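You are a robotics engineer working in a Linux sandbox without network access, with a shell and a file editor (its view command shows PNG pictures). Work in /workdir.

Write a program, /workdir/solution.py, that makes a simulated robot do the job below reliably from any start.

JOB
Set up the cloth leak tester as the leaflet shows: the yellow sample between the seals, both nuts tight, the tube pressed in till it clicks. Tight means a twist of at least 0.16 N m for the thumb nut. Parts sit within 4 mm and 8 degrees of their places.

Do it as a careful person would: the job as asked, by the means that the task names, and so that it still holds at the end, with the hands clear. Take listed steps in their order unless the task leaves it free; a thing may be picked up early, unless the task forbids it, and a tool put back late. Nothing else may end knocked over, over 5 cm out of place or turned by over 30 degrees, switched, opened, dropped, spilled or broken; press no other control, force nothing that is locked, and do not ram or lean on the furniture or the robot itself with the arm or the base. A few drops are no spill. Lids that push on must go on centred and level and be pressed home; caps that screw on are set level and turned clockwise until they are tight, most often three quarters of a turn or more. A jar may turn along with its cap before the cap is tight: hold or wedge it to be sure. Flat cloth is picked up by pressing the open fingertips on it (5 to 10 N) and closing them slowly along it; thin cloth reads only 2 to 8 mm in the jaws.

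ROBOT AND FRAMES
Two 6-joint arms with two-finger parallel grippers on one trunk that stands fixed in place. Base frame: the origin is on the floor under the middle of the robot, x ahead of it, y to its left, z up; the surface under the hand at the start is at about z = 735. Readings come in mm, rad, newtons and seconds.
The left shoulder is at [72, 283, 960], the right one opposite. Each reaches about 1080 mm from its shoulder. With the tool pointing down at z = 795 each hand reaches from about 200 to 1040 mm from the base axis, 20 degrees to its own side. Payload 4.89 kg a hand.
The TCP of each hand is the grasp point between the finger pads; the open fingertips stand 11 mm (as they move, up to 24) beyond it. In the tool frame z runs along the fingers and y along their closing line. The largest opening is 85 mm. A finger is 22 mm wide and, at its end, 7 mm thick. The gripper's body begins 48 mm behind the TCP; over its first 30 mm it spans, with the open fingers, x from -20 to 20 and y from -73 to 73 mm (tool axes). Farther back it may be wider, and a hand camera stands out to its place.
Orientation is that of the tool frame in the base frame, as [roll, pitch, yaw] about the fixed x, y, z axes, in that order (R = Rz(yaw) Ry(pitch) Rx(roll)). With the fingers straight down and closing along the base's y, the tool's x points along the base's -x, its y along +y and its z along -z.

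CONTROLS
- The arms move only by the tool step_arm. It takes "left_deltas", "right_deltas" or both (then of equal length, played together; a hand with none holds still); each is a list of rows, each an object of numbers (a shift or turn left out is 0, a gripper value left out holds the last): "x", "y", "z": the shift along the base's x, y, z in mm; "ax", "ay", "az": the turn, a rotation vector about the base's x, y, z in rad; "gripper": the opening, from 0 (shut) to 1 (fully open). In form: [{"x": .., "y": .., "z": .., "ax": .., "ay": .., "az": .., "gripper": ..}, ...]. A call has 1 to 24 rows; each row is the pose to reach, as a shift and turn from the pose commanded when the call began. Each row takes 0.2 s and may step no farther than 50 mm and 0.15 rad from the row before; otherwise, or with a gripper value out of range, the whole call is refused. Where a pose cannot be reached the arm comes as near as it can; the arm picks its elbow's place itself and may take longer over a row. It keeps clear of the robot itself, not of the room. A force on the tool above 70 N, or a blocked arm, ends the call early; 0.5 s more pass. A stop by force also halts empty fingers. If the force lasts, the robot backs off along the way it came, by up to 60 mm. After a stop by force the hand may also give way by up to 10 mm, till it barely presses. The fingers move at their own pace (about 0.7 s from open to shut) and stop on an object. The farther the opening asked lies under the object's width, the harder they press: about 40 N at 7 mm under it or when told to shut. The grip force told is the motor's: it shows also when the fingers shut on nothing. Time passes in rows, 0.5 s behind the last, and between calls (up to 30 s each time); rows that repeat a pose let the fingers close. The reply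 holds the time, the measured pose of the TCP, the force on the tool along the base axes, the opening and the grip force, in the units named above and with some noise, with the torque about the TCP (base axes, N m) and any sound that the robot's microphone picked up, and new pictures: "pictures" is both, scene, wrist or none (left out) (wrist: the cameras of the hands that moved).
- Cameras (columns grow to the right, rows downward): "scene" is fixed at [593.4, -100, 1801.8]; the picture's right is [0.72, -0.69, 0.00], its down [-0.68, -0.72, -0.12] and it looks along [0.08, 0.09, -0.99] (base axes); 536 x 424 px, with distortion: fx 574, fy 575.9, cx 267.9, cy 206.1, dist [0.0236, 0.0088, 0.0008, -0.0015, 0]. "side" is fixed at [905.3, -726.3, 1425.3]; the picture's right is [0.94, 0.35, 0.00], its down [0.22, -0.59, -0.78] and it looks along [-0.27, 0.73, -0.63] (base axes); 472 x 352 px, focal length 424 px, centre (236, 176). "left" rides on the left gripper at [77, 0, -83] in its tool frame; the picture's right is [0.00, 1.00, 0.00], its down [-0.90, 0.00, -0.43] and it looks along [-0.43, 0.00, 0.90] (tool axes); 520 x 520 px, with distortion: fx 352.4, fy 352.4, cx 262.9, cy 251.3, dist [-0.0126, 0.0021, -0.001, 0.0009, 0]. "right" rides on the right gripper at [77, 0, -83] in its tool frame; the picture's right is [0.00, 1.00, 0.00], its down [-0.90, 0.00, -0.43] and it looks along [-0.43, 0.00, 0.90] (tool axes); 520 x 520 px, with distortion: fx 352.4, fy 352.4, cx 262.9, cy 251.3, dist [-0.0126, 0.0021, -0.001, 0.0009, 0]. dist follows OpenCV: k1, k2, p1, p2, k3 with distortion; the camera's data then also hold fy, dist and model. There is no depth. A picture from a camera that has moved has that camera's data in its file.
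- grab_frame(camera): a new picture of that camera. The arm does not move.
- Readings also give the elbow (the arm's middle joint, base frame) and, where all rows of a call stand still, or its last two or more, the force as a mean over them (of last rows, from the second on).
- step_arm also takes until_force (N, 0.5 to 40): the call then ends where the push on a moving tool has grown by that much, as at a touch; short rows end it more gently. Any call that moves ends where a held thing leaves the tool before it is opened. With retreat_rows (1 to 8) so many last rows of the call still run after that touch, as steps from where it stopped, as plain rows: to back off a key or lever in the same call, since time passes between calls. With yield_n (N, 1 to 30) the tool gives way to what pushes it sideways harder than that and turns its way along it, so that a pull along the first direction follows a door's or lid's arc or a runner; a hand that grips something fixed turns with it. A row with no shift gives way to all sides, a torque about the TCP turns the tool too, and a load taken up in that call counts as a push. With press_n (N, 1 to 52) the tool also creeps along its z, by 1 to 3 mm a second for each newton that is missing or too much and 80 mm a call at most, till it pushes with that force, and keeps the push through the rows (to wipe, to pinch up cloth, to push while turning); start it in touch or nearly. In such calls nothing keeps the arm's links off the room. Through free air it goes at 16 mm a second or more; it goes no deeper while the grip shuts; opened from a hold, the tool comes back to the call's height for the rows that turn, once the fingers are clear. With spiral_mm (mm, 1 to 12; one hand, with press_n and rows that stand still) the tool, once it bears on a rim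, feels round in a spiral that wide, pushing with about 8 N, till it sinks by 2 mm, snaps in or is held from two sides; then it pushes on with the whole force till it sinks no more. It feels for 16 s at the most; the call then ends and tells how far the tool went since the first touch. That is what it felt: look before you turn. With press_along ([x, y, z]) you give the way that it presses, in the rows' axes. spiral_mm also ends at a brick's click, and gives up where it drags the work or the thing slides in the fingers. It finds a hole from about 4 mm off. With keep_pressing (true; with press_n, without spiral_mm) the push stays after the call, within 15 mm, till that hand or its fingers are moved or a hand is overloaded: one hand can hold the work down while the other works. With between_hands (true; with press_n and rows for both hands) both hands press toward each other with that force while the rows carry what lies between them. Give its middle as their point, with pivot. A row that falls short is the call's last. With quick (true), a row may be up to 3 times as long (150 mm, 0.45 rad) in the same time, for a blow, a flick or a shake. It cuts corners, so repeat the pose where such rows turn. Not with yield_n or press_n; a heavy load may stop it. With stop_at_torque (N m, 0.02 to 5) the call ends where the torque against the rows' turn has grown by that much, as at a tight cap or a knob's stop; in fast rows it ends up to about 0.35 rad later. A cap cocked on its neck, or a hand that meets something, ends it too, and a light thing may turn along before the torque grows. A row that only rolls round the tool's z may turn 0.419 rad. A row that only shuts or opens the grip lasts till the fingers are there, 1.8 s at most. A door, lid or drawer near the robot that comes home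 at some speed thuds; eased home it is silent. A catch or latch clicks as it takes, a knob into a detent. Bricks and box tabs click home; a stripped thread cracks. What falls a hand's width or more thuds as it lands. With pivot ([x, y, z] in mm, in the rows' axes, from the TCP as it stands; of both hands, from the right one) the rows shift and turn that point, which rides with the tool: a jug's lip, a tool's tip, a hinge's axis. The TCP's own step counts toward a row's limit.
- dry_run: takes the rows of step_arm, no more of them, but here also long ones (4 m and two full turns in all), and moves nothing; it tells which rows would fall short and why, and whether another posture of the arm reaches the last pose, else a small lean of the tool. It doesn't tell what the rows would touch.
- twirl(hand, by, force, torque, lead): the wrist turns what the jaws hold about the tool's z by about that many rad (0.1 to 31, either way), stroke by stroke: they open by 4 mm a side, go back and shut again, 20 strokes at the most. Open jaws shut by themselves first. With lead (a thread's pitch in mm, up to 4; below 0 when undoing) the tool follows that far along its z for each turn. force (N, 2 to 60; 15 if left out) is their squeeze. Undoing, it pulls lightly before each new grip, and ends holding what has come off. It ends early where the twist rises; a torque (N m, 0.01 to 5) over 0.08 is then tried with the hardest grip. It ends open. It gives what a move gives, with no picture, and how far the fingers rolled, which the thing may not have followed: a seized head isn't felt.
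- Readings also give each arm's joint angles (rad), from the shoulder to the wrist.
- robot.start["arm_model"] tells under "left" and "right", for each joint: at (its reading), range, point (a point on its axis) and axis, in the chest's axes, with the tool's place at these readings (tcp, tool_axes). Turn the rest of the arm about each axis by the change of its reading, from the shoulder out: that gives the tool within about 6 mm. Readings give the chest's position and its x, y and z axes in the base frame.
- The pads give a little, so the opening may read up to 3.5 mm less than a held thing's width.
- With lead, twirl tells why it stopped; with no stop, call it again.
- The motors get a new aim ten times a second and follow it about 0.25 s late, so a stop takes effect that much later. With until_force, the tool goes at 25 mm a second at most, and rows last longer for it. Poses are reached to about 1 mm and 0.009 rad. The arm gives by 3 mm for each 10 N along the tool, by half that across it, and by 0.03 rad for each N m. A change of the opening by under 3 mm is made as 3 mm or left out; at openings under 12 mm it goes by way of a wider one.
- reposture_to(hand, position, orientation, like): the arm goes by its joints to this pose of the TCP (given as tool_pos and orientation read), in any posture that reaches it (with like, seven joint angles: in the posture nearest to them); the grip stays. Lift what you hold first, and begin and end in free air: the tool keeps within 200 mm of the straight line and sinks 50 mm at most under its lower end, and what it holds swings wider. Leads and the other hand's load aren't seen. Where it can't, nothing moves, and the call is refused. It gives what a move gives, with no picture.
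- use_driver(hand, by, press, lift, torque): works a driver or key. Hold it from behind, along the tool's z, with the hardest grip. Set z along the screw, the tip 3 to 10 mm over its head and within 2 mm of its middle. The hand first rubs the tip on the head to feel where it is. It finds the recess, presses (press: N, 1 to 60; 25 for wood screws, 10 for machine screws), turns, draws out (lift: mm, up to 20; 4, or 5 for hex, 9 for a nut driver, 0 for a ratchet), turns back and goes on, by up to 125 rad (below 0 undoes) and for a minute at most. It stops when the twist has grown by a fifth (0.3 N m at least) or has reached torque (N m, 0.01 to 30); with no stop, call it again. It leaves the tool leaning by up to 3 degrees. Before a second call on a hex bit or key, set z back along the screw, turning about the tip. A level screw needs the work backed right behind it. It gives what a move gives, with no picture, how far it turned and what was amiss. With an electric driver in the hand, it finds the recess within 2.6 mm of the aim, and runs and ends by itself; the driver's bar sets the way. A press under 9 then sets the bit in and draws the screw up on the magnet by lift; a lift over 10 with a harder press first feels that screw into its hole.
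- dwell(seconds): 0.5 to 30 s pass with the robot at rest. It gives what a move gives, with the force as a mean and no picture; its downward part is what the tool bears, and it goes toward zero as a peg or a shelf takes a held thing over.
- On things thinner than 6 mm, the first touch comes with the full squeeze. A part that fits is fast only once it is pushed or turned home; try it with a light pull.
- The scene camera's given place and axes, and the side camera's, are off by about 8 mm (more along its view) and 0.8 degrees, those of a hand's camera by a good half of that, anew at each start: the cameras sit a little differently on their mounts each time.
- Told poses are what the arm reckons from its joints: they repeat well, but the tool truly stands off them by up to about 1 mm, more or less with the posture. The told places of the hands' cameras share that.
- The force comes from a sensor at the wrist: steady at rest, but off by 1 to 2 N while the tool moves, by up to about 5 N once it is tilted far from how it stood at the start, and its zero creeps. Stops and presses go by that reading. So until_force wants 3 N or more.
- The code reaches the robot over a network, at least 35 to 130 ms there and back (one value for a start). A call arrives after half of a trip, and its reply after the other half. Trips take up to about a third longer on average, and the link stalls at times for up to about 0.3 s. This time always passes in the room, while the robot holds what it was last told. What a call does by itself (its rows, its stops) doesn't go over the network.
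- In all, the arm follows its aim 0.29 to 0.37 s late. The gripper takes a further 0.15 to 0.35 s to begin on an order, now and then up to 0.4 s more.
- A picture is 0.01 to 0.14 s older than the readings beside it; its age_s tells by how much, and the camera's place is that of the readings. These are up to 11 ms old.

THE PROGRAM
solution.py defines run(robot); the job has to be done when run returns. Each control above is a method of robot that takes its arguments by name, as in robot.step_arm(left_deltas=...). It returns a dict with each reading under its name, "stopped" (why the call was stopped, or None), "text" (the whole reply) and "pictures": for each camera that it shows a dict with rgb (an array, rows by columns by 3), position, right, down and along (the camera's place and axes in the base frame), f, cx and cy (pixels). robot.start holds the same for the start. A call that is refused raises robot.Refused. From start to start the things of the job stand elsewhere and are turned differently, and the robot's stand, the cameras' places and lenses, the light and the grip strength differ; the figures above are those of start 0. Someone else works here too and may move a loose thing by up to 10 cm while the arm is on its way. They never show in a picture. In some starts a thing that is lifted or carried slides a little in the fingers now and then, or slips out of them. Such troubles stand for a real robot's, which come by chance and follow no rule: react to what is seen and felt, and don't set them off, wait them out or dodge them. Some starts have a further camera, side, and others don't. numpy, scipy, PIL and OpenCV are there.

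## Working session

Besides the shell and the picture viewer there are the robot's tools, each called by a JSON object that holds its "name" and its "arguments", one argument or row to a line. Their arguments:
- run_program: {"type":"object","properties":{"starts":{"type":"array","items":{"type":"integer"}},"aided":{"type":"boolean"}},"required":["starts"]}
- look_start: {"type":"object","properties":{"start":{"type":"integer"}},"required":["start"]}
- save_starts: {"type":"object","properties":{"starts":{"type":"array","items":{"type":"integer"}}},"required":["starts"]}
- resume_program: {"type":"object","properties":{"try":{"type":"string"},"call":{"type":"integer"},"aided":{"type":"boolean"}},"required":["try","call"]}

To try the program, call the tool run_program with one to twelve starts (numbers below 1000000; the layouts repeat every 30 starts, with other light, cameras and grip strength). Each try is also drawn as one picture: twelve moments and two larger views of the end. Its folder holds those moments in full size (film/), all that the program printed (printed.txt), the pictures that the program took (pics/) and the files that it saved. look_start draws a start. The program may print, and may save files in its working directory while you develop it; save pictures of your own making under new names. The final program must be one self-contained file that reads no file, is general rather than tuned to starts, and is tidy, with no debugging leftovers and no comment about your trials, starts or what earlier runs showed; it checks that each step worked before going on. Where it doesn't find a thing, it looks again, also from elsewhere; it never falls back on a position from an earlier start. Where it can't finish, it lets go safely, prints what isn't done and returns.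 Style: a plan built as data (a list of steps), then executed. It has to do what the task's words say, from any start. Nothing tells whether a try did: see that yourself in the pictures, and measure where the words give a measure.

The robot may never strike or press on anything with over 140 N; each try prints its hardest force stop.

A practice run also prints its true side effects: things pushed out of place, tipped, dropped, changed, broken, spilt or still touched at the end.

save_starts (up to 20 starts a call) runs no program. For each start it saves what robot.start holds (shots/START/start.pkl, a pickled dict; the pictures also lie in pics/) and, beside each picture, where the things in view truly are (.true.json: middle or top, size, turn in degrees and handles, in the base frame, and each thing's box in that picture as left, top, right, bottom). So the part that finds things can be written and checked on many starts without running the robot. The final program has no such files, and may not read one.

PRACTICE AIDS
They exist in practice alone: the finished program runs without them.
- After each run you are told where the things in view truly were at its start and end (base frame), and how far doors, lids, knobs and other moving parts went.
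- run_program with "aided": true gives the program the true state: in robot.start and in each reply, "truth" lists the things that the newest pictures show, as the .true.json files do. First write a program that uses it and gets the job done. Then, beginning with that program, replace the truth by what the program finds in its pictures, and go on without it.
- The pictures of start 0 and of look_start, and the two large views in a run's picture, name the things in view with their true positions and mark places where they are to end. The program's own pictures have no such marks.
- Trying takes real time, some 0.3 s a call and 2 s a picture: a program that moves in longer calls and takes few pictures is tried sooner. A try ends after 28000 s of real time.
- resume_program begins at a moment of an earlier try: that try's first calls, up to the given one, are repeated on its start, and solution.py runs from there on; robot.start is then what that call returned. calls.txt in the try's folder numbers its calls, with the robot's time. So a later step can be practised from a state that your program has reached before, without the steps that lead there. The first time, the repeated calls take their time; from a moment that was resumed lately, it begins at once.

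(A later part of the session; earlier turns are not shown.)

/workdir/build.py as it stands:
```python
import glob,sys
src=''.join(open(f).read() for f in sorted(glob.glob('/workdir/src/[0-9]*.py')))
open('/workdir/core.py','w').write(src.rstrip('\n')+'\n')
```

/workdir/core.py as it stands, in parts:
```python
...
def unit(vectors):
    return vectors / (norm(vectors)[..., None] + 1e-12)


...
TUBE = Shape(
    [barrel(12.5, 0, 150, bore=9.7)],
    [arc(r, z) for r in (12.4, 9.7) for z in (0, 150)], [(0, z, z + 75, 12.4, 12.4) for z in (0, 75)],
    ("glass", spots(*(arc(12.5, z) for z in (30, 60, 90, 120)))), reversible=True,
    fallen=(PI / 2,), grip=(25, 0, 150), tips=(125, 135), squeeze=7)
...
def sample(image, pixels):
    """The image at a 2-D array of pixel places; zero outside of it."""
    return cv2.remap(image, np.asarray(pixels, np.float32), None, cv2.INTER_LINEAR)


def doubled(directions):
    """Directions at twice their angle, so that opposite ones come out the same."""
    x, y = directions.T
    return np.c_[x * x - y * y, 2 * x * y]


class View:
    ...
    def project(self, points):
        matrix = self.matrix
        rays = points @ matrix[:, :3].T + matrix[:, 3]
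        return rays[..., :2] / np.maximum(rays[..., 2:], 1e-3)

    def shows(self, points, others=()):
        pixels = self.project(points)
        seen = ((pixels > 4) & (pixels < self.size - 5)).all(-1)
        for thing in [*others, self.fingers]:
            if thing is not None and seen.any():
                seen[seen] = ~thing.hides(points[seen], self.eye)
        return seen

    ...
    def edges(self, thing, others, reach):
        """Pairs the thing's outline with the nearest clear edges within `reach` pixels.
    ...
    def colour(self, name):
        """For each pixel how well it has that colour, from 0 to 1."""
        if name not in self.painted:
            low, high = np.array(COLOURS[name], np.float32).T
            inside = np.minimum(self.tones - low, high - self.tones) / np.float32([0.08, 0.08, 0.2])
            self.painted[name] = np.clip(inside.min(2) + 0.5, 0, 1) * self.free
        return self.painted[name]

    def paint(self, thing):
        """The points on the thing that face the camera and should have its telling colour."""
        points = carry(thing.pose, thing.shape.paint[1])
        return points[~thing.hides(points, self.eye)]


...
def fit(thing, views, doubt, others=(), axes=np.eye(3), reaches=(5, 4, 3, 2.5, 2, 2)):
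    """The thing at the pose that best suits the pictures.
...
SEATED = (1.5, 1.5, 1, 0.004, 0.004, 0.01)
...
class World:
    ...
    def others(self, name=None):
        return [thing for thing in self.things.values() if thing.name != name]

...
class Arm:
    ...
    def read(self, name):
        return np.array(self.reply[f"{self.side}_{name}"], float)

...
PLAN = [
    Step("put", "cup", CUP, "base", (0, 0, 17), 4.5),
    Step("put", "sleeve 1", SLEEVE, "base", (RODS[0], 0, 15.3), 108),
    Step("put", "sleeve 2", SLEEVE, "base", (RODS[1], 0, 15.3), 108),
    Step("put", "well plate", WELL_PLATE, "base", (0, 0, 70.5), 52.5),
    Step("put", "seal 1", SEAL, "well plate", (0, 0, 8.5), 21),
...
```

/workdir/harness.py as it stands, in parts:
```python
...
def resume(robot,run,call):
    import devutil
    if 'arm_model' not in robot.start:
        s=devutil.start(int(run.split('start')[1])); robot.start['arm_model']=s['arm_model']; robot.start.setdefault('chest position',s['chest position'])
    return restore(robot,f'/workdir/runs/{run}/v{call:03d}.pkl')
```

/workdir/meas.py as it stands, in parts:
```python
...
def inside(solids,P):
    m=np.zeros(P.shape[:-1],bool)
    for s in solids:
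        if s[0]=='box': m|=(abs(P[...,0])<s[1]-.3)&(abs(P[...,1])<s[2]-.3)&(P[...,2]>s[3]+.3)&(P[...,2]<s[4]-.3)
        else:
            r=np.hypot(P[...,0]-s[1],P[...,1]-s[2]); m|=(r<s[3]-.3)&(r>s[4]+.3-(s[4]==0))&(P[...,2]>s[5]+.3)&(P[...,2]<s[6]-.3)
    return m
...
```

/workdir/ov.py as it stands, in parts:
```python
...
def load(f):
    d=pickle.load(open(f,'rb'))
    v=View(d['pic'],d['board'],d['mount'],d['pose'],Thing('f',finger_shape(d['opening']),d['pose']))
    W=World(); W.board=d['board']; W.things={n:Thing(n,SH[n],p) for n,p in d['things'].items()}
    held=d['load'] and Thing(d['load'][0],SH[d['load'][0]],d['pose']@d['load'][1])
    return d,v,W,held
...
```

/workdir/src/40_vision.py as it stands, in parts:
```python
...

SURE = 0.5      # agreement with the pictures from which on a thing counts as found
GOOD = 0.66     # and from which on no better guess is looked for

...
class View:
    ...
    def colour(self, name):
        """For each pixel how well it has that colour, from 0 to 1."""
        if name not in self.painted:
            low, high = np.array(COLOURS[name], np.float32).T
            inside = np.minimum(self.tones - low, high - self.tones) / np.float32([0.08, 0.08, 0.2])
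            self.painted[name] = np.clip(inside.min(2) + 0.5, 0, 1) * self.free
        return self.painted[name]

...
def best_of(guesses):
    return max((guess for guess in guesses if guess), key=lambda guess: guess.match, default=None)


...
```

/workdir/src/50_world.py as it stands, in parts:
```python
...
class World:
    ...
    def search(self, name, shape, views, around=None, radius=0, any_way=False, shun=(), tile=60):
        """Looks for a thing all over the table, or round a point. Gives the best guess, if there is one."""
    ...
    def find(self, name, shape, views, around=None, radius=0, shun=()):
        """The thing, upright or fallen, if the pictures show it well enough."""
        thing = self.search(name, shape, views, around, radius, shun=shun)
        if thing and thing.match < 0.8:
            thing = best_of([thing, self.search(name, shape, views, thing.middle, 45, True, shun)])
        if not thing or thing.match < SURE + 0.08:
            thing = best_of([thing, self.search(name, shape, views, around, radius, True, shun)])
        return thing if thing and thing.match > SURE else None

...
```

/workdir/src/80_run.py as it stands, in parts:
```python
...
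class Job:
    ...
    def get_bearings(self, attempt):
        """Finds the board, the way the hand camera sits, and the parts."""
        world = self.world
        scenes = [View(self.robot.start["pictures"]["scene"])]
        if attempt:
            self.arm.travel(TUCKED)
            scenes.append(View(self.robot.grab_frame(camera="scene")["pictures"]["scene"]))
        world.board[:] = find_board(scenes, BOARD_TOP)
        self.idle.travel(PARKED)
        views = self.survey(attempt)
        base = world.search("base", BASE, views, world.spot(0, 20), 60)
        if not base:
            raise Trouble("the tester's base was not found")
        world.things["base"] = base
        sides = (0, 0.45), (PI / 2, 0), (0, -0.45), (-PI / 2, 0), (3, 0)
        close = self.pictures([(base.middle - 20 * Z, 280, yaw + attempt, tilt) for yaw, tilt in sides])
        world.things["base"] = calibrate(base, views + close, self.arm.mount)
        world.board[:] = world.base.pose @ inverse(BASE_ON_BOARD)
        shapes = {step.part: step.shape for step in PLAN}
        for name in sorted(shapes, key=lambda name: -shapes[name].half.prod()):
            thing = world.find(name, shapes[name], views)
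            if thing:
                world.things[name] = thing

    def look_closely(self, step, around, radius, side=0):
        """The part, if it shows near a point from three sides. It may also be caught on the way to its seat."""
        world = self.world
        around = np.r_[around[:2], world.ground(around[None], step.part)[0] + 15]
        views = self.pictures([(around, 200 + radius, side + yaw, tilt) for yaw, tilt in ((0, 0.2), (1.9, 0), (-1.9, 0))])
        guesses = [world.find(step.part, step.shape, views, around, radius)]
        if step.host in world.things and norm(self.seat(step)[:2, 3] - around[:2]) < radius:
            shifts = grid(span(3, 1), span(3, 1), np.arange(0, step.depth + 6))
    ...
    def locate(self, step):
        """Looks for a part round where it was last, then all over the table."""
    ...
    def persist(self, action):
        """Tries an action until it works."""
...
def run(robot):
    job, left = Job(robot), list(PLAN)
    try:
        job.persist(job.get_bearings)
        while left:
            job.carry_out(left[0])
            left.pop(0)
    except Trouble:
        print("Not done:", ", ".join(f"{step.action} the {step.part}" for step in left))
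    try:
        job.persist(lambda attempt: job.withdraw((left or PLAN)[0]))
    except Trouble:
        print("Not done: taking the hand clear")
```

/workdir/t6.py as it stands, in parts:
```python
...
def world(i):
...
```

View /workdir/runs/013_start1/film.png

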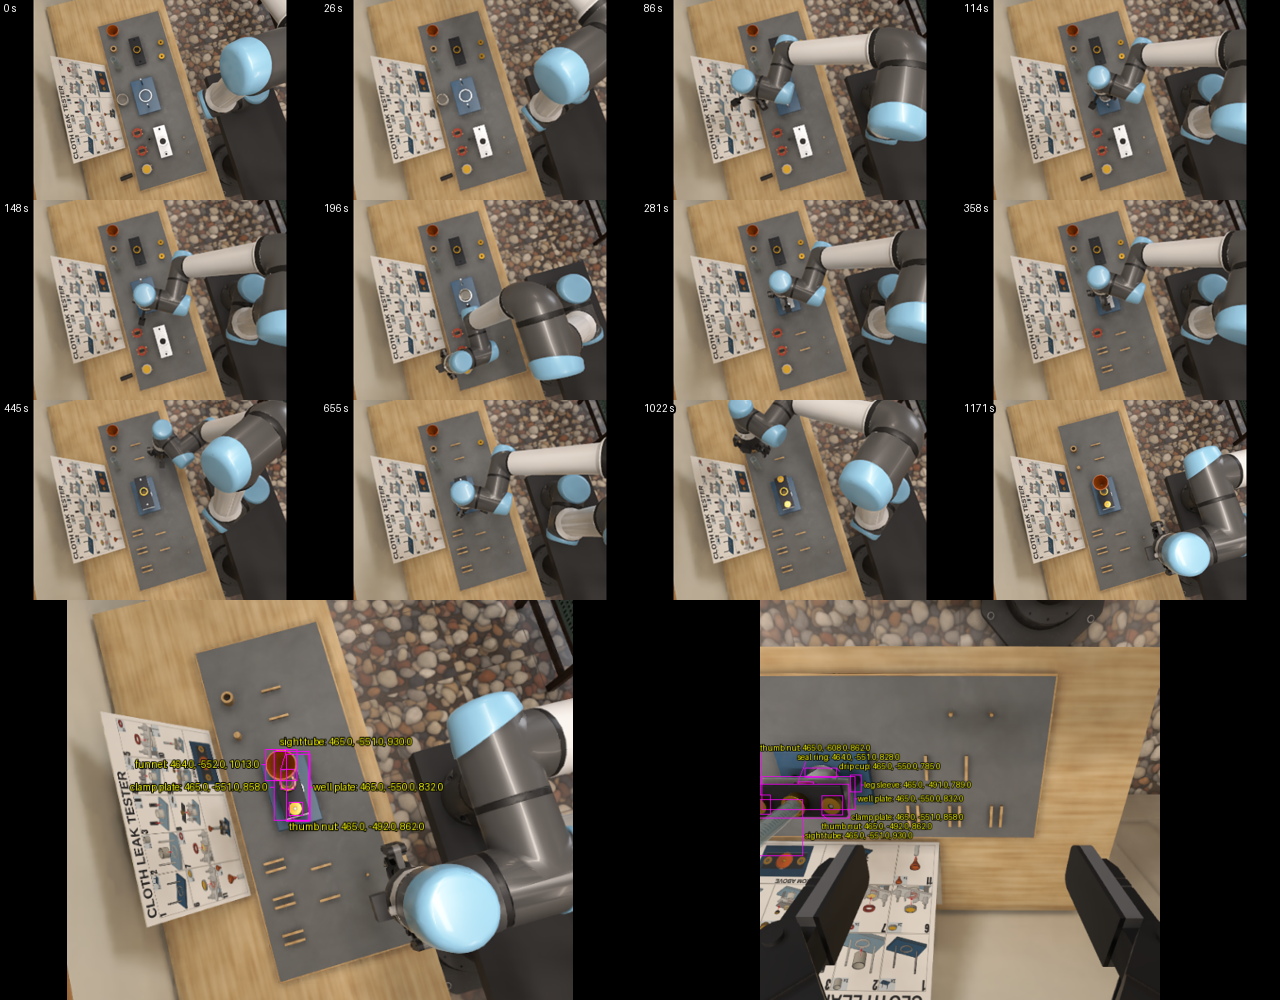

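```bash
cd /workdir && cat ov.py && ls runs/013_start1/*.pkl | xargs -n1 basename | tr '\n' ' ' && sed -n '1,30p' runs/013_start1/log.txt | cut -c1-200 && awk '/put tube/{f=1} f' runs/013_start1/log.txt | cut -c1-170 | head -100
```

```text
"""overlay of the known things on saved looks: ov.py scale cols files (crop with env CROP=x0,y0,x1,y1)"""
import sys,os,pickle
from core import *
SH={s.part:s.shape for s in PLAN}; SH['base']=BASE
def load(f):
    d=pickle.load(open(f,'rb'))
    v=View(d['pic'],d['board'],d['mount'],d['pose'],Thing('f',finger_shape(d['opening']),d['pose']))
    W=World(); W.board=d['board']; W.things={n:Thing(n,SH[n],p) for n,p in d['things'].items()}
    held=d['load'] and Thing(d['load'][0],SH[d['load'][0]],d['pose']@d['load'][1])
    return d,v,W,held
def overlay(v,things,k=1.5,label=''):
    im=cv2.resize(np.clip(v.image[:,:,::-1],0,255).astype(np.uint8),None,fx=k,fy=k,interpolation=cv2.INTER_CUBIC)
    for t in things:
        P,q,_=v.outline(t)
        for p in q[v.shows(P,[o for o in things if o is not t])]: cv2.circle(im,tuple(np.round((p+.5)*k-.5).astype(int)),0,(0,255,0),-1)
    if os.environ.get('CROP'):
        x0,y0,x1,y1=(int(int(a)*k) for a in os.environ['CROP'].split(',')); im=im[y0:y1,x0:x1].copy()
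    cv2.putText(im,label,(3,14),0,.5,(0,255,255),1)
    return im
def sheet(ims,cols,out='v/a.png'):
    while len(ims)%cols: ims.append(0*ims[0])
    cv2.imwrite(out,np.vstack([np.hstack(ims[r:r+cols]) for r in range(0,len(ims),cols)]))
if __name__=='__main__':
    ims=[]
    for f in sys.argv[3:]:
        d,v,W,held=load(f)
        if held: W.things[held.name]=held
        ims.append(overlay(v,list(W.things.values()),float(sys.argv[1]),f[-8:-4]))
    sheet(ims,int(sys.argv[2]))
v005.pkl v007.pkl v009.pkl v011.pkl v013.pkl v015.pkl v017.pkl v019.pkl v021.pkl v023.pkl v025.pkl v029.pkl v034.pkl v036.pkl v038.pkl v042.pkl v049.pkl v051.pkl v053.pkl v057.pkl v059.pkl v061.pkl v067.pkl v069.pkl v072.pkl v077.pkl v079.pkl v081.pkl v085.pkl v089.pkl v094.pkl v096.pkl v098.pkl v103.pkl v109.pkl v111.pkl v113.pkl v118.pkl v123.pkl v125.pkl v127.pkl v131.pkl v136.pkl v138.pkl v140.pkl v144.pkl v148.pkl v153.pkl v155.pkl v157.pkl v161.pkl v166.pkl v168.pkl v171.pkl v174.pkl v177.pkl v179.pkl v181.pkl v183.pkl v187.pkl v192.pkl v194.pkl v197.pkl v200.pkl v203.pkl v205.pkl v207.pkl v210.pkl v212.pkl v214.pkl v216.pkl v218.pkl v220.pkl v222.pkl v224.pkl v226.pkl v228.pkl v230.pkl v232.pkl v234.pkl v236.pkl v238.pkl v240.pkl v242.pkl v245.pkl v247.pkl v249.pkl v251.pkl v255.pkl v260.pkl v262.pkl v264.pkl v267.pkl v269.pkl v275.pkl v277.pkl v279.pkl v282.pkl v284.pkl v286.pkl v290.pkl v296.pkl 1 t5 w4 0r   d [0. 0. 0.] err [0.1 0.1 0. ] z 1020.0 F [-0.1  0.  -0.2] w 85.2 0.0  
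2 t8 w6 0r   d [0. 0. 0.] err [-0.1 -0.2  0. ] z 1020.0 F [0.  0.3 0. ] w 85.2 0.1  
3 t12 w8 13r  g85 d [294.5 375.6  58.8] err [-0.6  0.5  0.3] z 1079.1 F [-0.3 -0.1 -0.4] w 85.2 0.0  
4 t15 w10 12r  g85 d [-121.5  359.6   42.4] err [ 0.2 -0.1  0.1] z 1121.6 F [ 0.2 -0.4  0.1] w 85.2 0.1  
5 t16 w11 1r {'pictures': 'wrist'}  d [0. 0. 0.] err [ 0.2 -0.2 -0.1] z 1121.5 F [ 0.4 -0.2 -0.1] w 85.2 0.0  
6 t19 w13 9r  g85 d [  -0.4 -239.7    0. ] err [-0.5 -0.4 -0.2] z 1121.3 F [0.1 0.2 0.1] w 85.2 0.1  
7 t20 w14 1r {'pictures': 'wrist'}  d [0. 0. 0.] err [0. 0. 0.] z 1121.3 F [0.3 0.5 0. ] w 85.2 0.1  
8 t22 w16 9r  g85 d [   0.5 -239.6    0.2] err [ 0.7  0.1 -0.4] z 1121.1 F [0.  0.4 0.4] w 85.2 0.0  
9 t23 w17 1r {'pictures': 'wrist'}  d [0. 0. 0.] err [0.  0.3 0. ] z 1121.1 F [0.2 0.4 0.3] w 85.2 0.0  
10 t26 w18 9r  g85 d [  -0.7 -240.4    0.4] err [-0.5 -0.6  0.4] z 1121.9 F [0.1 0.2 0.1] w 85.2 0.0  
11 t27 w19 1r {'pictures': 'wrist'}  d [0. 0. 0.] err [0.  0.2 0. ] z 1121.9 F [0.1 0.2 0. ] w 85.2 0.0  
12 t32 w25 13r  g85 d [   1.1  348.9 -167.7] err [ 0.8 -0.1  0.1] z 954.3 F [0.5 0.8 0.2] w 85.2 0.1  
13 t33 w26 1r {'pictures': 'wrist'}  d [0. 0. 0.] err [ 0.  -0.1  0.1] z 954.4 F [0.6 0.9 0.2] w 85.2 0.0  
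14 t37 w28 16r  g85 d [81.7 -4.7 19.2] err [-0.   0.7 -0.2] z 973.4 F [-0.3  0.1 -0.2] w 85.2 0.1  
15 t38 w29 1r {'pictures': 'wrist'}  d [0. 0. 0.] err [-0.4 -0.3  0.3] z 973.7 F [-0.1 -0.3  0.1] w 85.2 0.0  
16 t43 w32 17r  g85 d [ 74.1   4.5 -15.4] err [ 0.1  0.1 -0.6] z 957.7 F [-0.5 -0.9  0.6] w 85.2 0.1  
17 t44 w33 1r {'pictures': 'wrist'}  d [0. 0. 0.] err [-0.2  0.1  0.2] z 957.9 F [-0.5 -0.9  0.7] w 85.2 0.0  
18 t48 w35 16r  g85 d [-73.6   4.6  15.7] err [-0.1 -0.3  0.2] z 973.8 F [ 0.4 -0.1 -0.3] w 85.2 0.0  
19 t49 w37 1r {'pictures': 'wrist'}  d [0. 0. 0.] err [ 0.1  0.  -0.1] z 973.7 F [ 0.2 -0.2 -0.3] w 85.2 0.1  
20 t53 w39 18r  g85 d [ 4.8 -5.4 -0.1] err [-0.   0.2 -0. ] z 973.6 F [ 0.2  0.3 -0.1] w 85.2 0.0  
21 t54 w40 1r {'pictures': 'wrist'}  d [0. 0. 0.] err [0.  0.  0.1] z 973.7 F [ 0.3  0.3 -0.1] w 85.2 0.1  
board [ 445.24 -550.08  745.68] mount [-1.58  0.09  4.24] base:0.00 well plate:0.79 clamp plate:0.86 funnel:0.74 cup:0.72 sleeve 1:0.86 sleeve 2:0.76 hoop:0.59 nut 1:0.85 nut 2:0.79 seal 1:0.74 seal 2
===== carry_out put cup
22 t86 w189 8r  g85 d [105.4 -10.7 -91. ] err [0.1 0.2 0.5] z 883.2 F [ 0.1 -0.1  0.6] w 85.2 0.2  
23 t87 w190 1r {'pictures': 'wrist'}  d [0. 0. 0.] err [ 0.  -0.1  0.1] z 883.3 F [0.  0.1 0.5] w 85.2 0.1  
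   follow cup 0.88 [ 574.55 -559.28  769.21] tilt 0
24 t93 w194 23r {'until_force': 8} g64 d [  0.6  -0.4 -91.5] err [-0.1  0.  -0.7] z 791.1 F [0.1 0.  0.1] w 64.5 0.0  
25 t94 w195 1r {'pictures': 'wrist'}  d [0. 0. 0.] err [0.1 0.  0.1] z 791.2 F [-0.2  0.1  0.3] w 64.5 0.0  
   fit[pick_up] cup 0.75 tool d [-0.03 -0.51  0.13] deg [-0.  -0.2  0. ]
26 t96 w198 3r  g46 d [0. 0. 0.] err [-0.1  0.   0. ] z 791.2 F [ 0.2 -0.1  0.1] w 49.2 17.4  
===== carry_out put tube
  -- locate put tube
213 t910 w1360 13r  g85 d [-83.2 302.2 200.3] err [ 0.3 -0.4  0.5] z 1122.2 F [ 0.   0.2 -0.8] w 85.2 0.1  
214 t911 w1361 1r {'pictures': 'wrist'}  d [0. 0. 0.] err [ 0.1 -0.1 -0.1] z 1122.1 F [-0.1  0.3 -0.8] w 85.2 0.0  
215 t914 w1362 9r  g85 d [  -0.6 -239.5   -0.4] err [-0.4  0.4 -0.6] z 1121.1 F [0.1 0.2 0. ] w 85.2 0.1  
216 t915 w1363 1r {'pictures': 'wrist'}  d [0. 0. 0.] err [0.1 0.  0. ] z 1121.1 F [0.  0.1 0. ] w 85.2 0.2  
217 t917 w1365 9r  g85 d [   0.1 -240.4    0.6] err [-0.5 -0.2  1. ] z 1122.7 F [ 0.2 -0.1  0.2] w 85.2 0.0  
218 t918 w1366 1r {'pictures': 'wrist'}  d [0. 0. 0.] err [0.  0.2 0.1] z 1122.8 F [ 0.2 -0.1  0.1] w 85.2 0.2  
219 t921 w1367 9r  g85 d [   0.3 -240.    -1.1] err [ 0.9 -0.2 -0.1] z 1121.6 F [ 0.2  0.1 -0.1] w 85.2 0.0  
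220 t922 w1368 1r {'pictures': 'wrist'}  d [0. 0. 0.] err [-0.1 -0.2 -0.2] z 1121.4 F [0.3 0.4 0.2] w 85.2 0.1  
221 t956 w1436 16r  g85 d [ -27.6 -114.8 -124. ] err [0.3 0.1 0.1] z 997.5 F [ 0.3  0.6 -0.1] w 85.2 0.2  
222 t957 w1438 1r {'pictures': 'wrist'}  d [0. 0. 0.] err [0.1 0.  0.1] z 997.6 F [ 0.1  0.7 -0.2] w 85.2 0.0  
223 t959 w1439 9r  g85 d [ -0.2 224.9  -0.2] err [-0.   0.5 -0.4] z 997.0 F [-0.3 -0.2 -0.2] w 85.2 0.1  
224 t960 w1440 1r {'pictures': 'wrist'}  d [0. 0. 0.] err [ 0.  -0.2  0. ] z 997.0 F [-0.1 -0.1 -0.6] w 85.2 0.0  
225 t963 w1442 9r  g85 d [  0.2 224.7   0.4] err [-0.9  0.   0.3] z 997.7 F [ 0.1  0.1 -0.6] w 85.2 0.0  
226 t964 w1443 1r {'pictures': 'wrist'}  d [0. 0. 0.] err [ 0.1 -0.2  0. ] z 997.7 F [ 0.1  0.1 -0.5] w 85.2 0.1  
227 t967 w1445 9r  g85 d [  1.  225.2  -0.3] err [-0.1  0.   0.1] z 997.5 F [ 0.3  0.3 -0.3] w 85.2 0.0  
228 t968 w1446 1r {'pictures': 'wrist'}  d [0. 0. 0.] err [ 0.  -0.1 -0.1] z 997.4 F [ 0.4  0.4 -0.6] w 85.2 0.2  
229 t970 w1447 9r  g85 d [  0.3 225.1   0. ] err [ 0.6 -0.1 -0.1] z 997.3 F [ 0.5 -0.1 -0.7] w 85.2 0.0  
230 t971 w1448 1r {'pictures': 'wrist'}  d [0. 0. 0.] err [ 0.1 -0.1  0.1] z 997.4 F [ 0.4 -0.1 -0.8] w 85.2 0.1  
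231 t974 w1450 9r  g85 d [219.3  -0.    0. ] err [-0.4  0.6 -0.4] z 997.0 F [ 0.   0.4 -0.3] w 85.2 0.0  
232 t975 w1451 1r {'pictures': 'wrist'}  d [0. 0. 0.] err [-0.1  0.1  0.1] z 997.1 F [ 0.   0.2 -0.3] w 85.2 0.0  
233 t978 w1453 9r  g85 d [   0.3 -225.7    0.3] err [ 0.5 -0.8  0.2] z 997.6 F [-0.1  0.7 -0.4] w 85.2 0.0  
234 t979 w1454 1r {'pictures': 'wrist'}  d [0. 0. 0.] err [ 0.   0.2 -0.1] z 997.5 F [-0.1  0.6 -0.2] w 85.2 0.1  
235 t981 w1456 9r  g85 d [  -0.7 -224.4   -0.1] err [-0.1 -0.1 -0.4] z 997.0 F [0.2 0.5 0. ] w 85.2 0.1  
236 t982 w1457 1r {'pictures': 'wrist'}  d [0. 0. 0.] err [ 0.2  0.3 -0.1] z 996.9 F [0.2 0.5 0. ] w 85.2 0.2  
237 t985 w1458 9r  g85 d [  -0.3 -225.2    0.5] err [-0.5 -0.1  0.7] z 998.1 F [-0.1  0.1 -0.5] w 85.2 0.1  
238 t986 w1459 1r {'pictures': 'wrist'}  d [0. 0. 0.] err [0.1 0.1 0. ] z 998.1 F [-0.1  0.4 -0.9] w 85.2 0.0  
239 t988 w1461 9r  g85 d [   0.2 -225.    -0.7] err [-0.2  0.2 -0.7] z 996.7 F [ 0.3 -0.1 -0.4] w 85.2 0.0  
240 t989 w1462 1r {'pictures': 'wrist'}  d [0. 0. 0.] err [0.1 0.2 0. ] z 996.7 F [ 0.3 -0.1 -0.1] w 85.2 0.1  
  -- look_closely put tube
241 t1022 w1543 11r  g85 d [-31.3 285.  -81.6] err [ 0.4 -0.2  0.2] z 915.3 F [ 0.4 -0.1 -0.2] w 85.2 0.1  
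242 t1023 w1544 1r {'pictures': 'wrist'}  d [0. 0. 0.] err [-0.1  0.   0. ] z 915.3 F [ 0.2  0.1 -0.2] w 85.2 0.0  
243 t1028 w1547 19r  g85 d [ 3.8 11.3 -0.2] err [-0.6 -0.4  0.3] z 915.4 F [-0.2  0.1 -0.3] w 85.2 0.1  
244 t1033 w1550 19r  g85 d [ 4.3 10.1  1.4] err [ 0.3  0.1 -0.1] z 916.7 F [ 0.3  0.  -0.1] w 85.2 0.0  
245 t1034 w1551 1r {'pictures': 'wrist'}  d [0. 0. 0.] err [0. 0. 0.] z 916.7 F [0.6 0.  0. ] w 85.2 0.0  
246 t1039 w1555 23r  g85 d [ 6.  -3.7  0.1] err [0.1 0.3 0. ] z 916.8 F [ 0.1  0.5 -0.6] w 85.2 0.0  
247 t1040 w1556 1r {'pictures': 'wrist'}  d [0. 0. 0.] err [0. 0. 0.] z 916.8 F [ 0.2  0.6 -0.8] w 85.2 0.0  
   found (np.float64(0.7), array([ 555.63, -720.23,  821.43]), 'tilt 0')
248 t1044 w1561 5r  g85 d [-2.2  2.5 70.6] err [ 0.  -0.4 -0.1] z 987.3 F [-0.1  0.4 -0.5] w 85.2 0.1  
249 t1045 w1562 1r {'pictures': 'wrist'}  d [0. 0. 0.] err [ 0.1  0.  -0.1] z 987.2 F [ 0.1  0.3 -0.7] w 85.2 0.0  
   follow tube 0.86 [ 555.79 -720.2   821.2 ] tilt 0
250 t1051 w1565 23r {'until_force': 8} g39 d [  0.    0.5 -92. ] err [0.1 0.  0.4] z 895.6 F [0.2 0.6 0.1] w 39.2 0.1  
251 t1052 w1566 1r {'pictures': 'wrist'}  d [0. 0. 0.] err [-0.1  0.   0.2] z 895.8 F [0.2 0.4 0.1] w 39.2 0.1  
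   fit[pick_up] tube 0.83 tool d [-0.22 -0.46 -0.23] deg [0.  0.1 0. ]
252 t1054 w1570 3r  g18 d [0. 0. 0.] err [0.1 0.  0. ] z 895.8 F [0.4 0.6 0.2] w 24.0 21.5  
253 t1057 w1576 13r   d [-0.3  0.1 91.4] err [-0.1  0.4  0. ] z 987.2 F [-0.1  0.3 -0.6] w 24.0 21.1  
254 t1061 w1580 13r   d [-90.2 169.   56.4] err [-0.3 -0.1 -0.4] z 1043.2 F [ 0.3  0.4 -0.2] w 24.0 22.1  
255 t1062 w1581 1r {'pictures': 'wrist'}  d [0. 0. 0.] err [0.  0.  0.1] z 1043.3 F [ 0.4  0.4 -0.4] w 24.0 21.7  
   fit[sight_load] tube 0.68 tool d [ 0.32 -0.32 -0.07] deg [ 0.3  0.2 -0. ]
   fit[sight_host] base 0.55 tool d [-0.41  0.05 -0.03] deg [-0. -0.  0.]
   fit[sight_host] base 0.44 tool d [-0.05 -0.99  0.09] deg [-0.  -0.   0.4]
   fit[sight_host] clamp plate 0.84 tool d [ 0.23  0.18 -0.1 ] deg [-0.   0.  -0.1]
256 t1064 w1585 9r   d [  0.5   0.  -21.1] err [ 0.1 -0.   0.4] z 1022.6 F [ 0.5  0.1 -0.6] w 24.0 21.3  
257 t1069 w1593 21r {'until_force': 6}  d [  0.    0.  -25.2] err [ 0.3 -0.2  7.7] z 1005.1 F [0.2 0.6 0.8] w 24.0 21.6 STOP row 19: force 
   lowered to [  0.65   0.58 110.49]
258 t1071 w1597 3r  g39 d [0. 0. 0.] err [0. 0. 0.] z 1005.1 F [ 0.1  0.6 -0.3] w 39.2 0.0  
259 t1073 w1598 7r   d [ 0.  0. 40.] err [-0.4  0.4 -0.6] z 1044.5 F [ 0.6  0.3 -0.4] w 39.2 0.0  
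260 t1074 w1599 1r {'pictures': 'wrist'}  d [0. 0. 0.] err [0. 0. 0.] z 1044.5 F [ 0.5  0.6 -0.2] w 39.2 0.1  
   fit[sight_host] base 0.47 tool d [ 0.28  0.3  -0.02] deg [ 0. -0.  0.]
   fit[sight_host] base 0.25 tool d [ 0.07 -0.12  0.03] deg [-0.   0.  -0.3]
   fit[sight_host] clamp plate 0.81 tool d [ 0.4   0.46 -0.04] deg [-0.  -0.  -0.1]
   fit[sight_seated] tube 0.57 tool d [-0.49 -0.15  0.61] deg [-0.  -0.1  0. ]
   seated tube 0.57 [1.4 0.6]
261 t1077 w1601 12r  g85 d [-0.  -0.7 -3.9] err [ 0.2 -0.2 -0.1] z 1040.5 F [0.  0.5 0.2] w 85.2 0.2  
262 t1078 w1602 1r {'pictures': 'wrist'}  d [0. 0. 0.] err [0.1 0.  0.1] z 1040.6 F [0.3 0.3 0.1] w 85.2 0.0  
263 t1083 w1605 19r  g85 d [ 0.4 -0.3 -0. ] err [-0.1 -0.2  0.4] z 1041.0 F [ 0.  -0.8 -0.4] w 85.2 0.1  
264 t1084 w1606 1r {'pictures': 'wrist'}  d [0. 0. 0.] err [0. 0. 0.] z 1041.0 F [-0.2 -0.6 -0.2] w 85.2 0.0  
265 t1088 w1608 17r  g85 d [-0.8  0.7 -3. ] err [-0.3  0.3  0.4] z 1038.4 F [-0.2  0.  -0.2] w 85.2 0.1  
266 t1092 w1610 17r  g85 d [1.2 0.2 2.2] err [-0.  -0.2 -0.3] z 1040.3 F [0.1 0.4 0.2] w 85.2 0.0  
267 t1093 w1611 1r {'pictures': 'wrist'}  d [0. 0. 0.] err [0. 0. 0.] z 1040.3 F [-0.1  0.5 -0.2] w 85.2 0.0  
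   fit[sight_seated] tube 0.46 tool d [-0.31  0.04  0.08] deg [-0. -0.  0.]
   seated tube 0.46 [2.  0.4]
===== carry_out press tube
268 t1095 w1613 5r  g14 d [-0.3  0.3  5.4] err [0.3 0.4 0.1] z 1045.8 F [-0.1  0.3 -0.5] w 14.0 0.0  
269 t1096 w1614 1r {'pictures': 'wrist'}  d [0. 0. 0.] err [0.  0.  0.1] z 1045.9 F [ 0.1  0.3 -0.5] w 14.0 0.1  
   fit[press] tube 0.36 tool d [-0.58  0.03  0.1 ] deg [-0.  -0.3  0. ]
270 t1098 w1615 6r   d [ -0.3  -0.4 -11.2] err [-0.  -0.6 -0.3] z 1034.4 F [-0.3  0.   0. ] w 14.0 0.0  
271 t1101 w1618 9r {'until_force': 5}  d [ 0.   0.6 -8.7] err [0.2 0.  5. ] z 1030.7 F [ 0.1 -0.1  0.4] w 14.0 0.0 STOP row 8: force 
272 t1103 w1623 8r {'press_n': 22, 'press_along': [0, 0, -1]}  d [0. 0. 0.] err [-0.1 -0.3 -1.3] z 1029.4 F [-2.1  1.4 21.7] w 14.5 1.1  heard: snap
273 t1105 w1626 7r   d [ 0.  0. 35.] err [-0.2  0.2 -9.4] z 1055.0 F [ 0.4  0.3 -0.2] w 14.0 0.2  
274 t1108 w1628 3r  g85 d [0. 0. 0.] err [ 0.1 -0.1  0.1] z 1055.1 F [ 0.3  0.  -0.2] w 85.2 0.0  
275 t1108 w1628 1r {'pictures': 'wrist'}  d [0. 0. 0.] err [0. 0. 0.] z 1055.1 F [ 0.2  0.2 -0.2] w 85.2 0.2  
   fit[sight_host] base 0.64 tool d [ 0.29 -0.11  0.1 ] deg [-0.  0.  0.]
   fit[sight_host] base 0.65 tool d [0.19 0.73 0.07] deg [-0.   0.  -0.1]
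   fit[sight_host] clamp plate 0.77 tool d [ 0.3  -0.04 -0.16] deg [-0.   0.  -0.1]
   fit[sight_seated] tube 0.37 tool d [-0.65 -0.05 -0.46] deg [-0.1 -0.   0. ]
   seated tube 0.37 [-0.5  0.7]
276 t1114 w1631 20r  g85 d [ -1.   -0.4 -16.4] err [-0.3 -0.1  0. ] z 1038.7 F [ 0.1  0.6 -0.5] w 85.2 0.1  
277 t1114 w1632 1r {'pictures': 'wrist'}  d [0. 0. 0.] err [ 0.   0.1 -0.1] z 1038.6 F [ 0.2  0.5 -0.2] w 85.2 0.1  
278 t1119 w1634 19r  g85 d [ 1.1 -0.5  0.1] err [ 0.3 -0.4 -0.2] z 1038.5 F [ 0.3 -0.4 -0.5] w 85.2 0.1  
279 t1120 w1635 1r {'pictures': 'wrist'}  d [0. 0. 0.] err [-0.1  0.   0.1] z 1038.6 F [ 0.2 -0.4 -0.3] w 85.2 0.1  
280 t1124 w1638 17r  g85 d [-1.1  0.9 -3. ] err [-0.   0.2  0.1] z 1035.7 F [ 0.1 -0.4 -0.1] w 85.2 0.0  
281 t1128 w1640 17r  g85 d [0.9 0.3 3. ] err [ 0.2  0.2 -0.2] z 1038.5 F [ 0.1  0.1 -0.3] w 85.2 0.0  
282 t1129 w1641 1r {'pictures': 'wrist'}  d [0. 0. 0.] err [0. 0. 0.] z 1038.5 F [ 0.3  0.3 -0.4] w 85.2 0.1  
   fit[sight_seated] tube 0.47 tool d [-0.06 -0.19 -0.01] deg [ 0.  -0.1 -0. ]
   seated tube 0.47 [0.5 0.2]
===== carry_out put funnel
283 t1134 w1643 15r  g85 d [  68.1 -345.9 -136.6] err [-0.1 -0.2  0.1] z 902.0 F [-0.1 -0.1 -0.2] w 85.2 0.1  
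284 t1134 w1644 1r {'pictures': 'wrist'}  d [0. 0. 0.] err [ 0.1  0.1 -0.2] z 901.8 F [-0.1 -0.3 -0.1] w 85.2 0.0  
```

```bash
cd /workdir && python3 ov.py 0.9 3 runs/013_start1/v{009,011,255,260,275,277}.pkl
```

```text
(no output)
```

View /workdir/v/a.png

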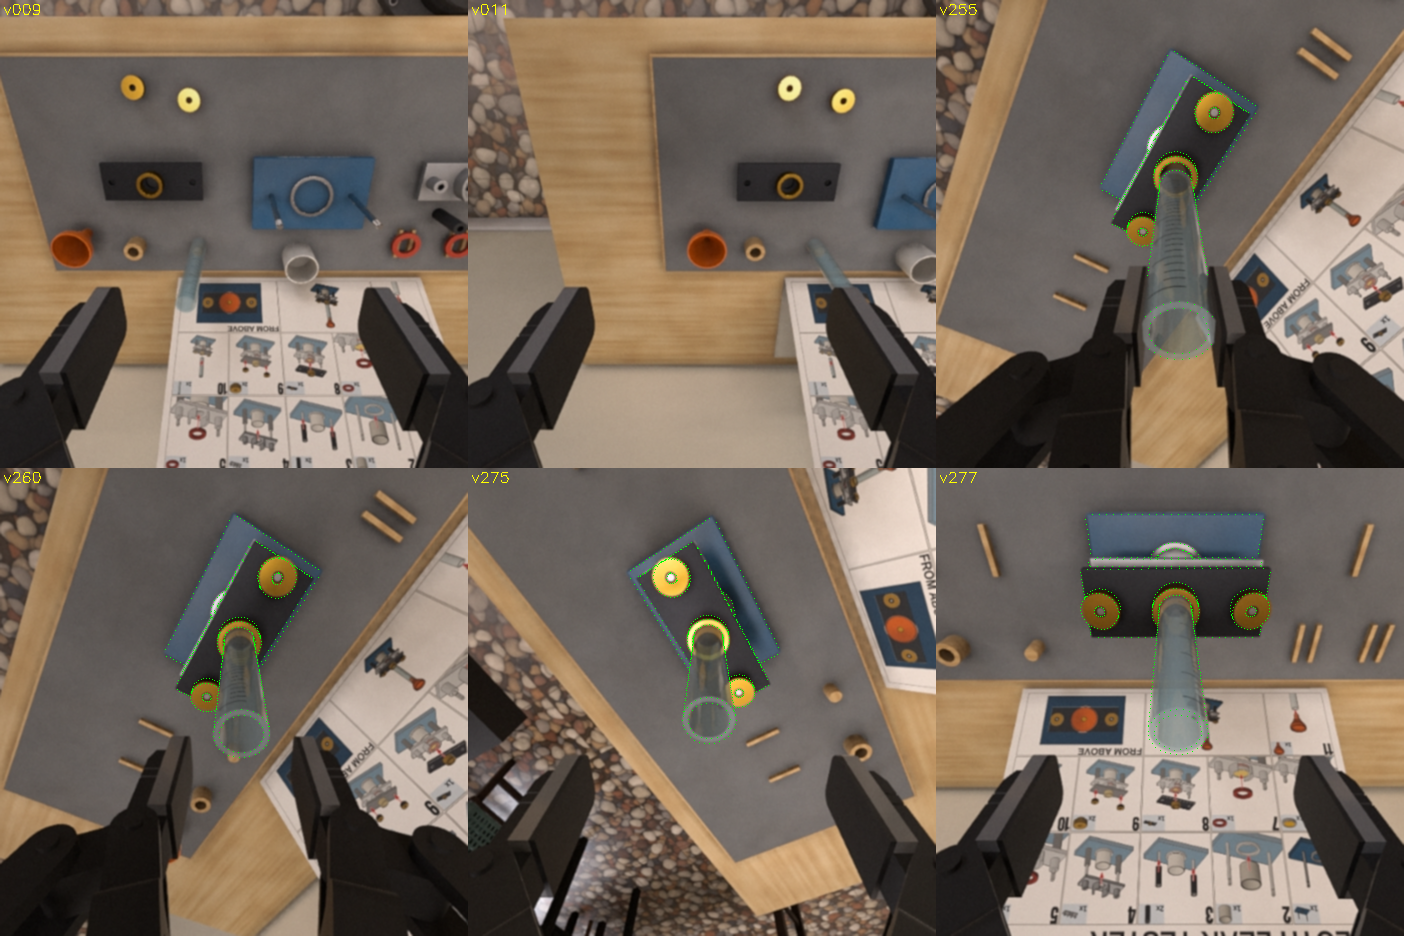

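```bash
cd /workdir && cat > t7.py <<'EOF'
import sys,glob
from ov import *
np.set_printoptions(suppress=True,precision=2,linewidth=200)
def parts(thing,views,others):
    hits,tints,clears,tones=[],[],[],[]
    for view in views:
        points, across, off, clear = view.edges(thing, others, 2)
        if len(points):
            grain = sample(view.grain, (view.project(points) + off[:, None] * across)[None])[0]
            aligned = np.where(grain[:, 2] < 0.5, 1, (unit(grain[:, :2]) * doubled(across)).sum(1))
            hits.append(np.minimum(1.5 * clear, 1) * np.exp(-(off / 1.5) ** 2) * np.clip(2 * aligned - 0.7, 0, 1)); clears.append(clear)
        points = view.paint(thing)
        pixels = view.project(points[view.shows(points, others)])
        if len(pixels):
            tints.append(sample(view.colour(thing.shape.paint[0]), pixels[None])[0]); tones.append(sample(view.tones,pixels[None])[0])
    c=np.concatenate
    if not hits or not tints: return None
    return 'hit %.2f clear %.2f n %d tint %.2f'%(c(hits).mean(),c(clears).mean(),len(c(hits)),c(tints).mean()),np.percentile(c(tones),[15,50,85],axis=0).T.ravel()
if __name__=='__main__':
  for run,calls in (('013_start1',(9,11,251,255,260,269,275,277,279,282)),('013_start4',(7,9,206,210,215,217,223))):
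    last=load(f'runs/{run}/'+{'013_start1':'v251.pkl','013_start4':'v206.pkl'}[run])
    for c in calls:
        try: d,v,W,held=load(f'runs/{run}/v{c:03d}.pkl')
        except FileNotFoundError: continue
        if c<30: v.mount=last[1].mount; v.board=last[0]['board']; W=last[2]
        t=held or W.things['tube']
        t=fit(t,[v],SEATED,W.others('tube'))
        print(run,c,'%.2f'%t.match,*parts(t,[v],W.others('tube')) or ())
EOF
ls runs/013_start4/v2*.pkl | xargs -n1 basename | tr '\n' ' '; OMP_NUM_THREADS=1 python3 t7.py
```

```text
v200.pkl v202.pkl v204.pkl v206.pkl v210.pkl v215.pkl v217.pkl v223.pkl v225.pkl v227.pkl v231.pkl v237.pkl 013_start1 9 0.46 hit 0.48 clear 0.63 n 169 tint 0.71 [-0.13 -0.06 -0.02 -0.05 -0.01  0.03 -0.04  0.06  0.16]
013_start1 11 0.26 hit 0.29 clear 0.43 n 85 tint 0.68 [-0.13 -0.06 -0.   -0.04 -0.01  0.05  0.    0.11  0.17]
013_start1 251 0.83 hit 0.87 clear 0.70 n 167 tint 0.59 [-0.1  -0.04 -0.01 -0.02 -0.    0.04 -0.03  0.02  0.1 ]
013_start1 255 0.68 hit 0.86 clear 0.85 n 139 tint 0.32 [-0.08 -0.04 -0.   -0.02  0.    0.07 -0.39 -0.05  0.07]
013_start1 260 0.55 hit 0.86 clear 0.85 n 158 tint 0.21 [-0.06 -0.03  0.14 -0.01  0.02  0.33 -0.2  -0.08  0.05]
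013_start1 269 0.36 hit 0.67 clear 0.78 n 139 tint 0.12 [-0.04 -0.01  0.15 -0.02  0.09  0.49 -0.25 -0.08  0.15]
013_start1 275 0.35 hit 0.71 clear 0.81 n 155 tint 0.08 [-0.04 -0.    0.17 -0.01  0.15  0.48 -0.32 -0.09  0.01]
013_start1 277 0.54 hit 0.62 clear 0.72 n 154 tint 0.42 [-0.1  -0.03  0.11 -0.03  0.02  0.23 -0.21  0.03  0.11]
013_start1 279 0.44 hit 0.72 clear 0.81 n 154 tint 0.19 [-0.07 -0.02  0.11 -0.03  0.07  0.39 -0.26 -0.06  0.08]
013_start1 282 0.37 hit 0.69 clear 0.76 n 153 tint 0.11 [-0.05  0.    0.15 -0.    0.11  0.46 -0.29 -0.16  0.02]
013_start4 7 0.67 hit 0.70 clear 0.82 n 168 tint 0.77 [-0.16 -0.11 -0.01 -0.09 -0.06 -0.01  0.06  0.22  0.42]
013_start4 9 0.53 hit 0.55 clear 0.79 n 157 tint 0.73 [-0.16 -0.08 -0.02 -0.09 -0.05  0.   -0.01  0.16  0.31]
013_start4 206 0.86 hit 0.92 clear 0.85 n 167 tint 0.47 [-0.08 -0.04  0.   -0.03 -0.01  0.06 -0.12 -0.04  0.06]
013_start4 210 0.83 hit 0.87 clear 0.89 n 161 tint 0.54 [-0.09 -0.07 -0.02 -0.05 -0.03  0.03 -0.26 -0.04  0.09]
013_start4 215 0.78 hit 0.90 clear 0.90 n 155 tint 0.42 [-0.09 -0.05  0.1  -0.05 -0.    0.22 -0.2  -0.03  0.09]
013_start4 217 0.70 hit 0.90 clear 0.91 n 137 tint 0.34 [-0.1  -0.06  0.12 -0.05  0.01  0.28 -0.2  -0.09  0.12]
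013_start4 223 0.69 hit 0.92 clear 0.90 n 153 tint 0.32 [-0.08 -0.05  0.13 -0.05  0.01  0.33 -0.24 -0.07  0.08]
```

```bash
cd /workdir && python3 - <<'EOF'
import re
def sub(path,a,b):
    s=open(path).read(); assert s.count(a)==1,(path,a,s.count(a)); open(path,'w').write(s.replace(a,b))
sub('src/40_vision.py','''            self.painted[name] = np.clip(inside.min(2) + 0.5, 0, 1) * self.free''',
'''            least = 0.4 if name == "glass" else 0       # glass takes on the colour of what is behind it
            self.painted[name] = np.clip(inside.min(2) + 0.5, least, 1) * self.free''')
sub('src/40_vision.py','''SURE = 0.5      # agreement with the pictures from which on a thing counts as found
''','''MAYBE = 0.3     # agreement with the pictures from which on a guess is worth a closer look
SURE = 0.5      # from which on a thing counts as found
''')
sub('src/50_world.py','''        """The thing, upright or fallen, if the pictures show it well enough."""
        thing = self.search(name, shape, views, around, radius, shun=shun)
        if thing and thing.match < 0.8:
            thing = best_of([thing, self.search(name, shape, views, thing.middle, 45, True, shun)])
        if not thing or thing.match < SURE + 0.08:
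            thing = best_of([thing, self.search(name, shape, views, around, radius, True, shun)])
        return thing if thing and thing.match > SURE else None''',
'''        """The best guess at the thing, upright or fallen, if there is one worth the name."""
        thing = self.search(name, shape, views, around, radius, shun=shun)
        if thing and thing.match < 0.8:
            thing = best_of([thing, self.search(name, shape, views, thing.middle, 45, True, shun)])
        if not thing or thing.match < SURE + 0.08 and (thing.match < MAYBE or shape is not TUBE):
            thing = best_of([thing, self.search(name, shape, views, around, radius, True, shun)])
        return thing if thing and thing.match > MAYBE else None''')
sub('src/80_run.py','''            if thing:
                world.things[name] = thing

    def look_closely''','''            if thing:
                world.things[name] = thing

    def take_stock(self, attempt):
        """Looks again for the parts that are missing or in doubt."""
        for step in PLAN:
            if step.part not in self.world.things or self.world.things[step.part].match < SURE + 0.08:
                self.locate(step)

    def look_closely''')
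sub('src/80_run.py','''        job.persist(job.get_bearings)
''','''        job.persist(job.get_bearings)
        job.persist(job.take_stock)
''')
EOF
python3 build.py && python3 -c "import core"
```

```text
(no output)
```

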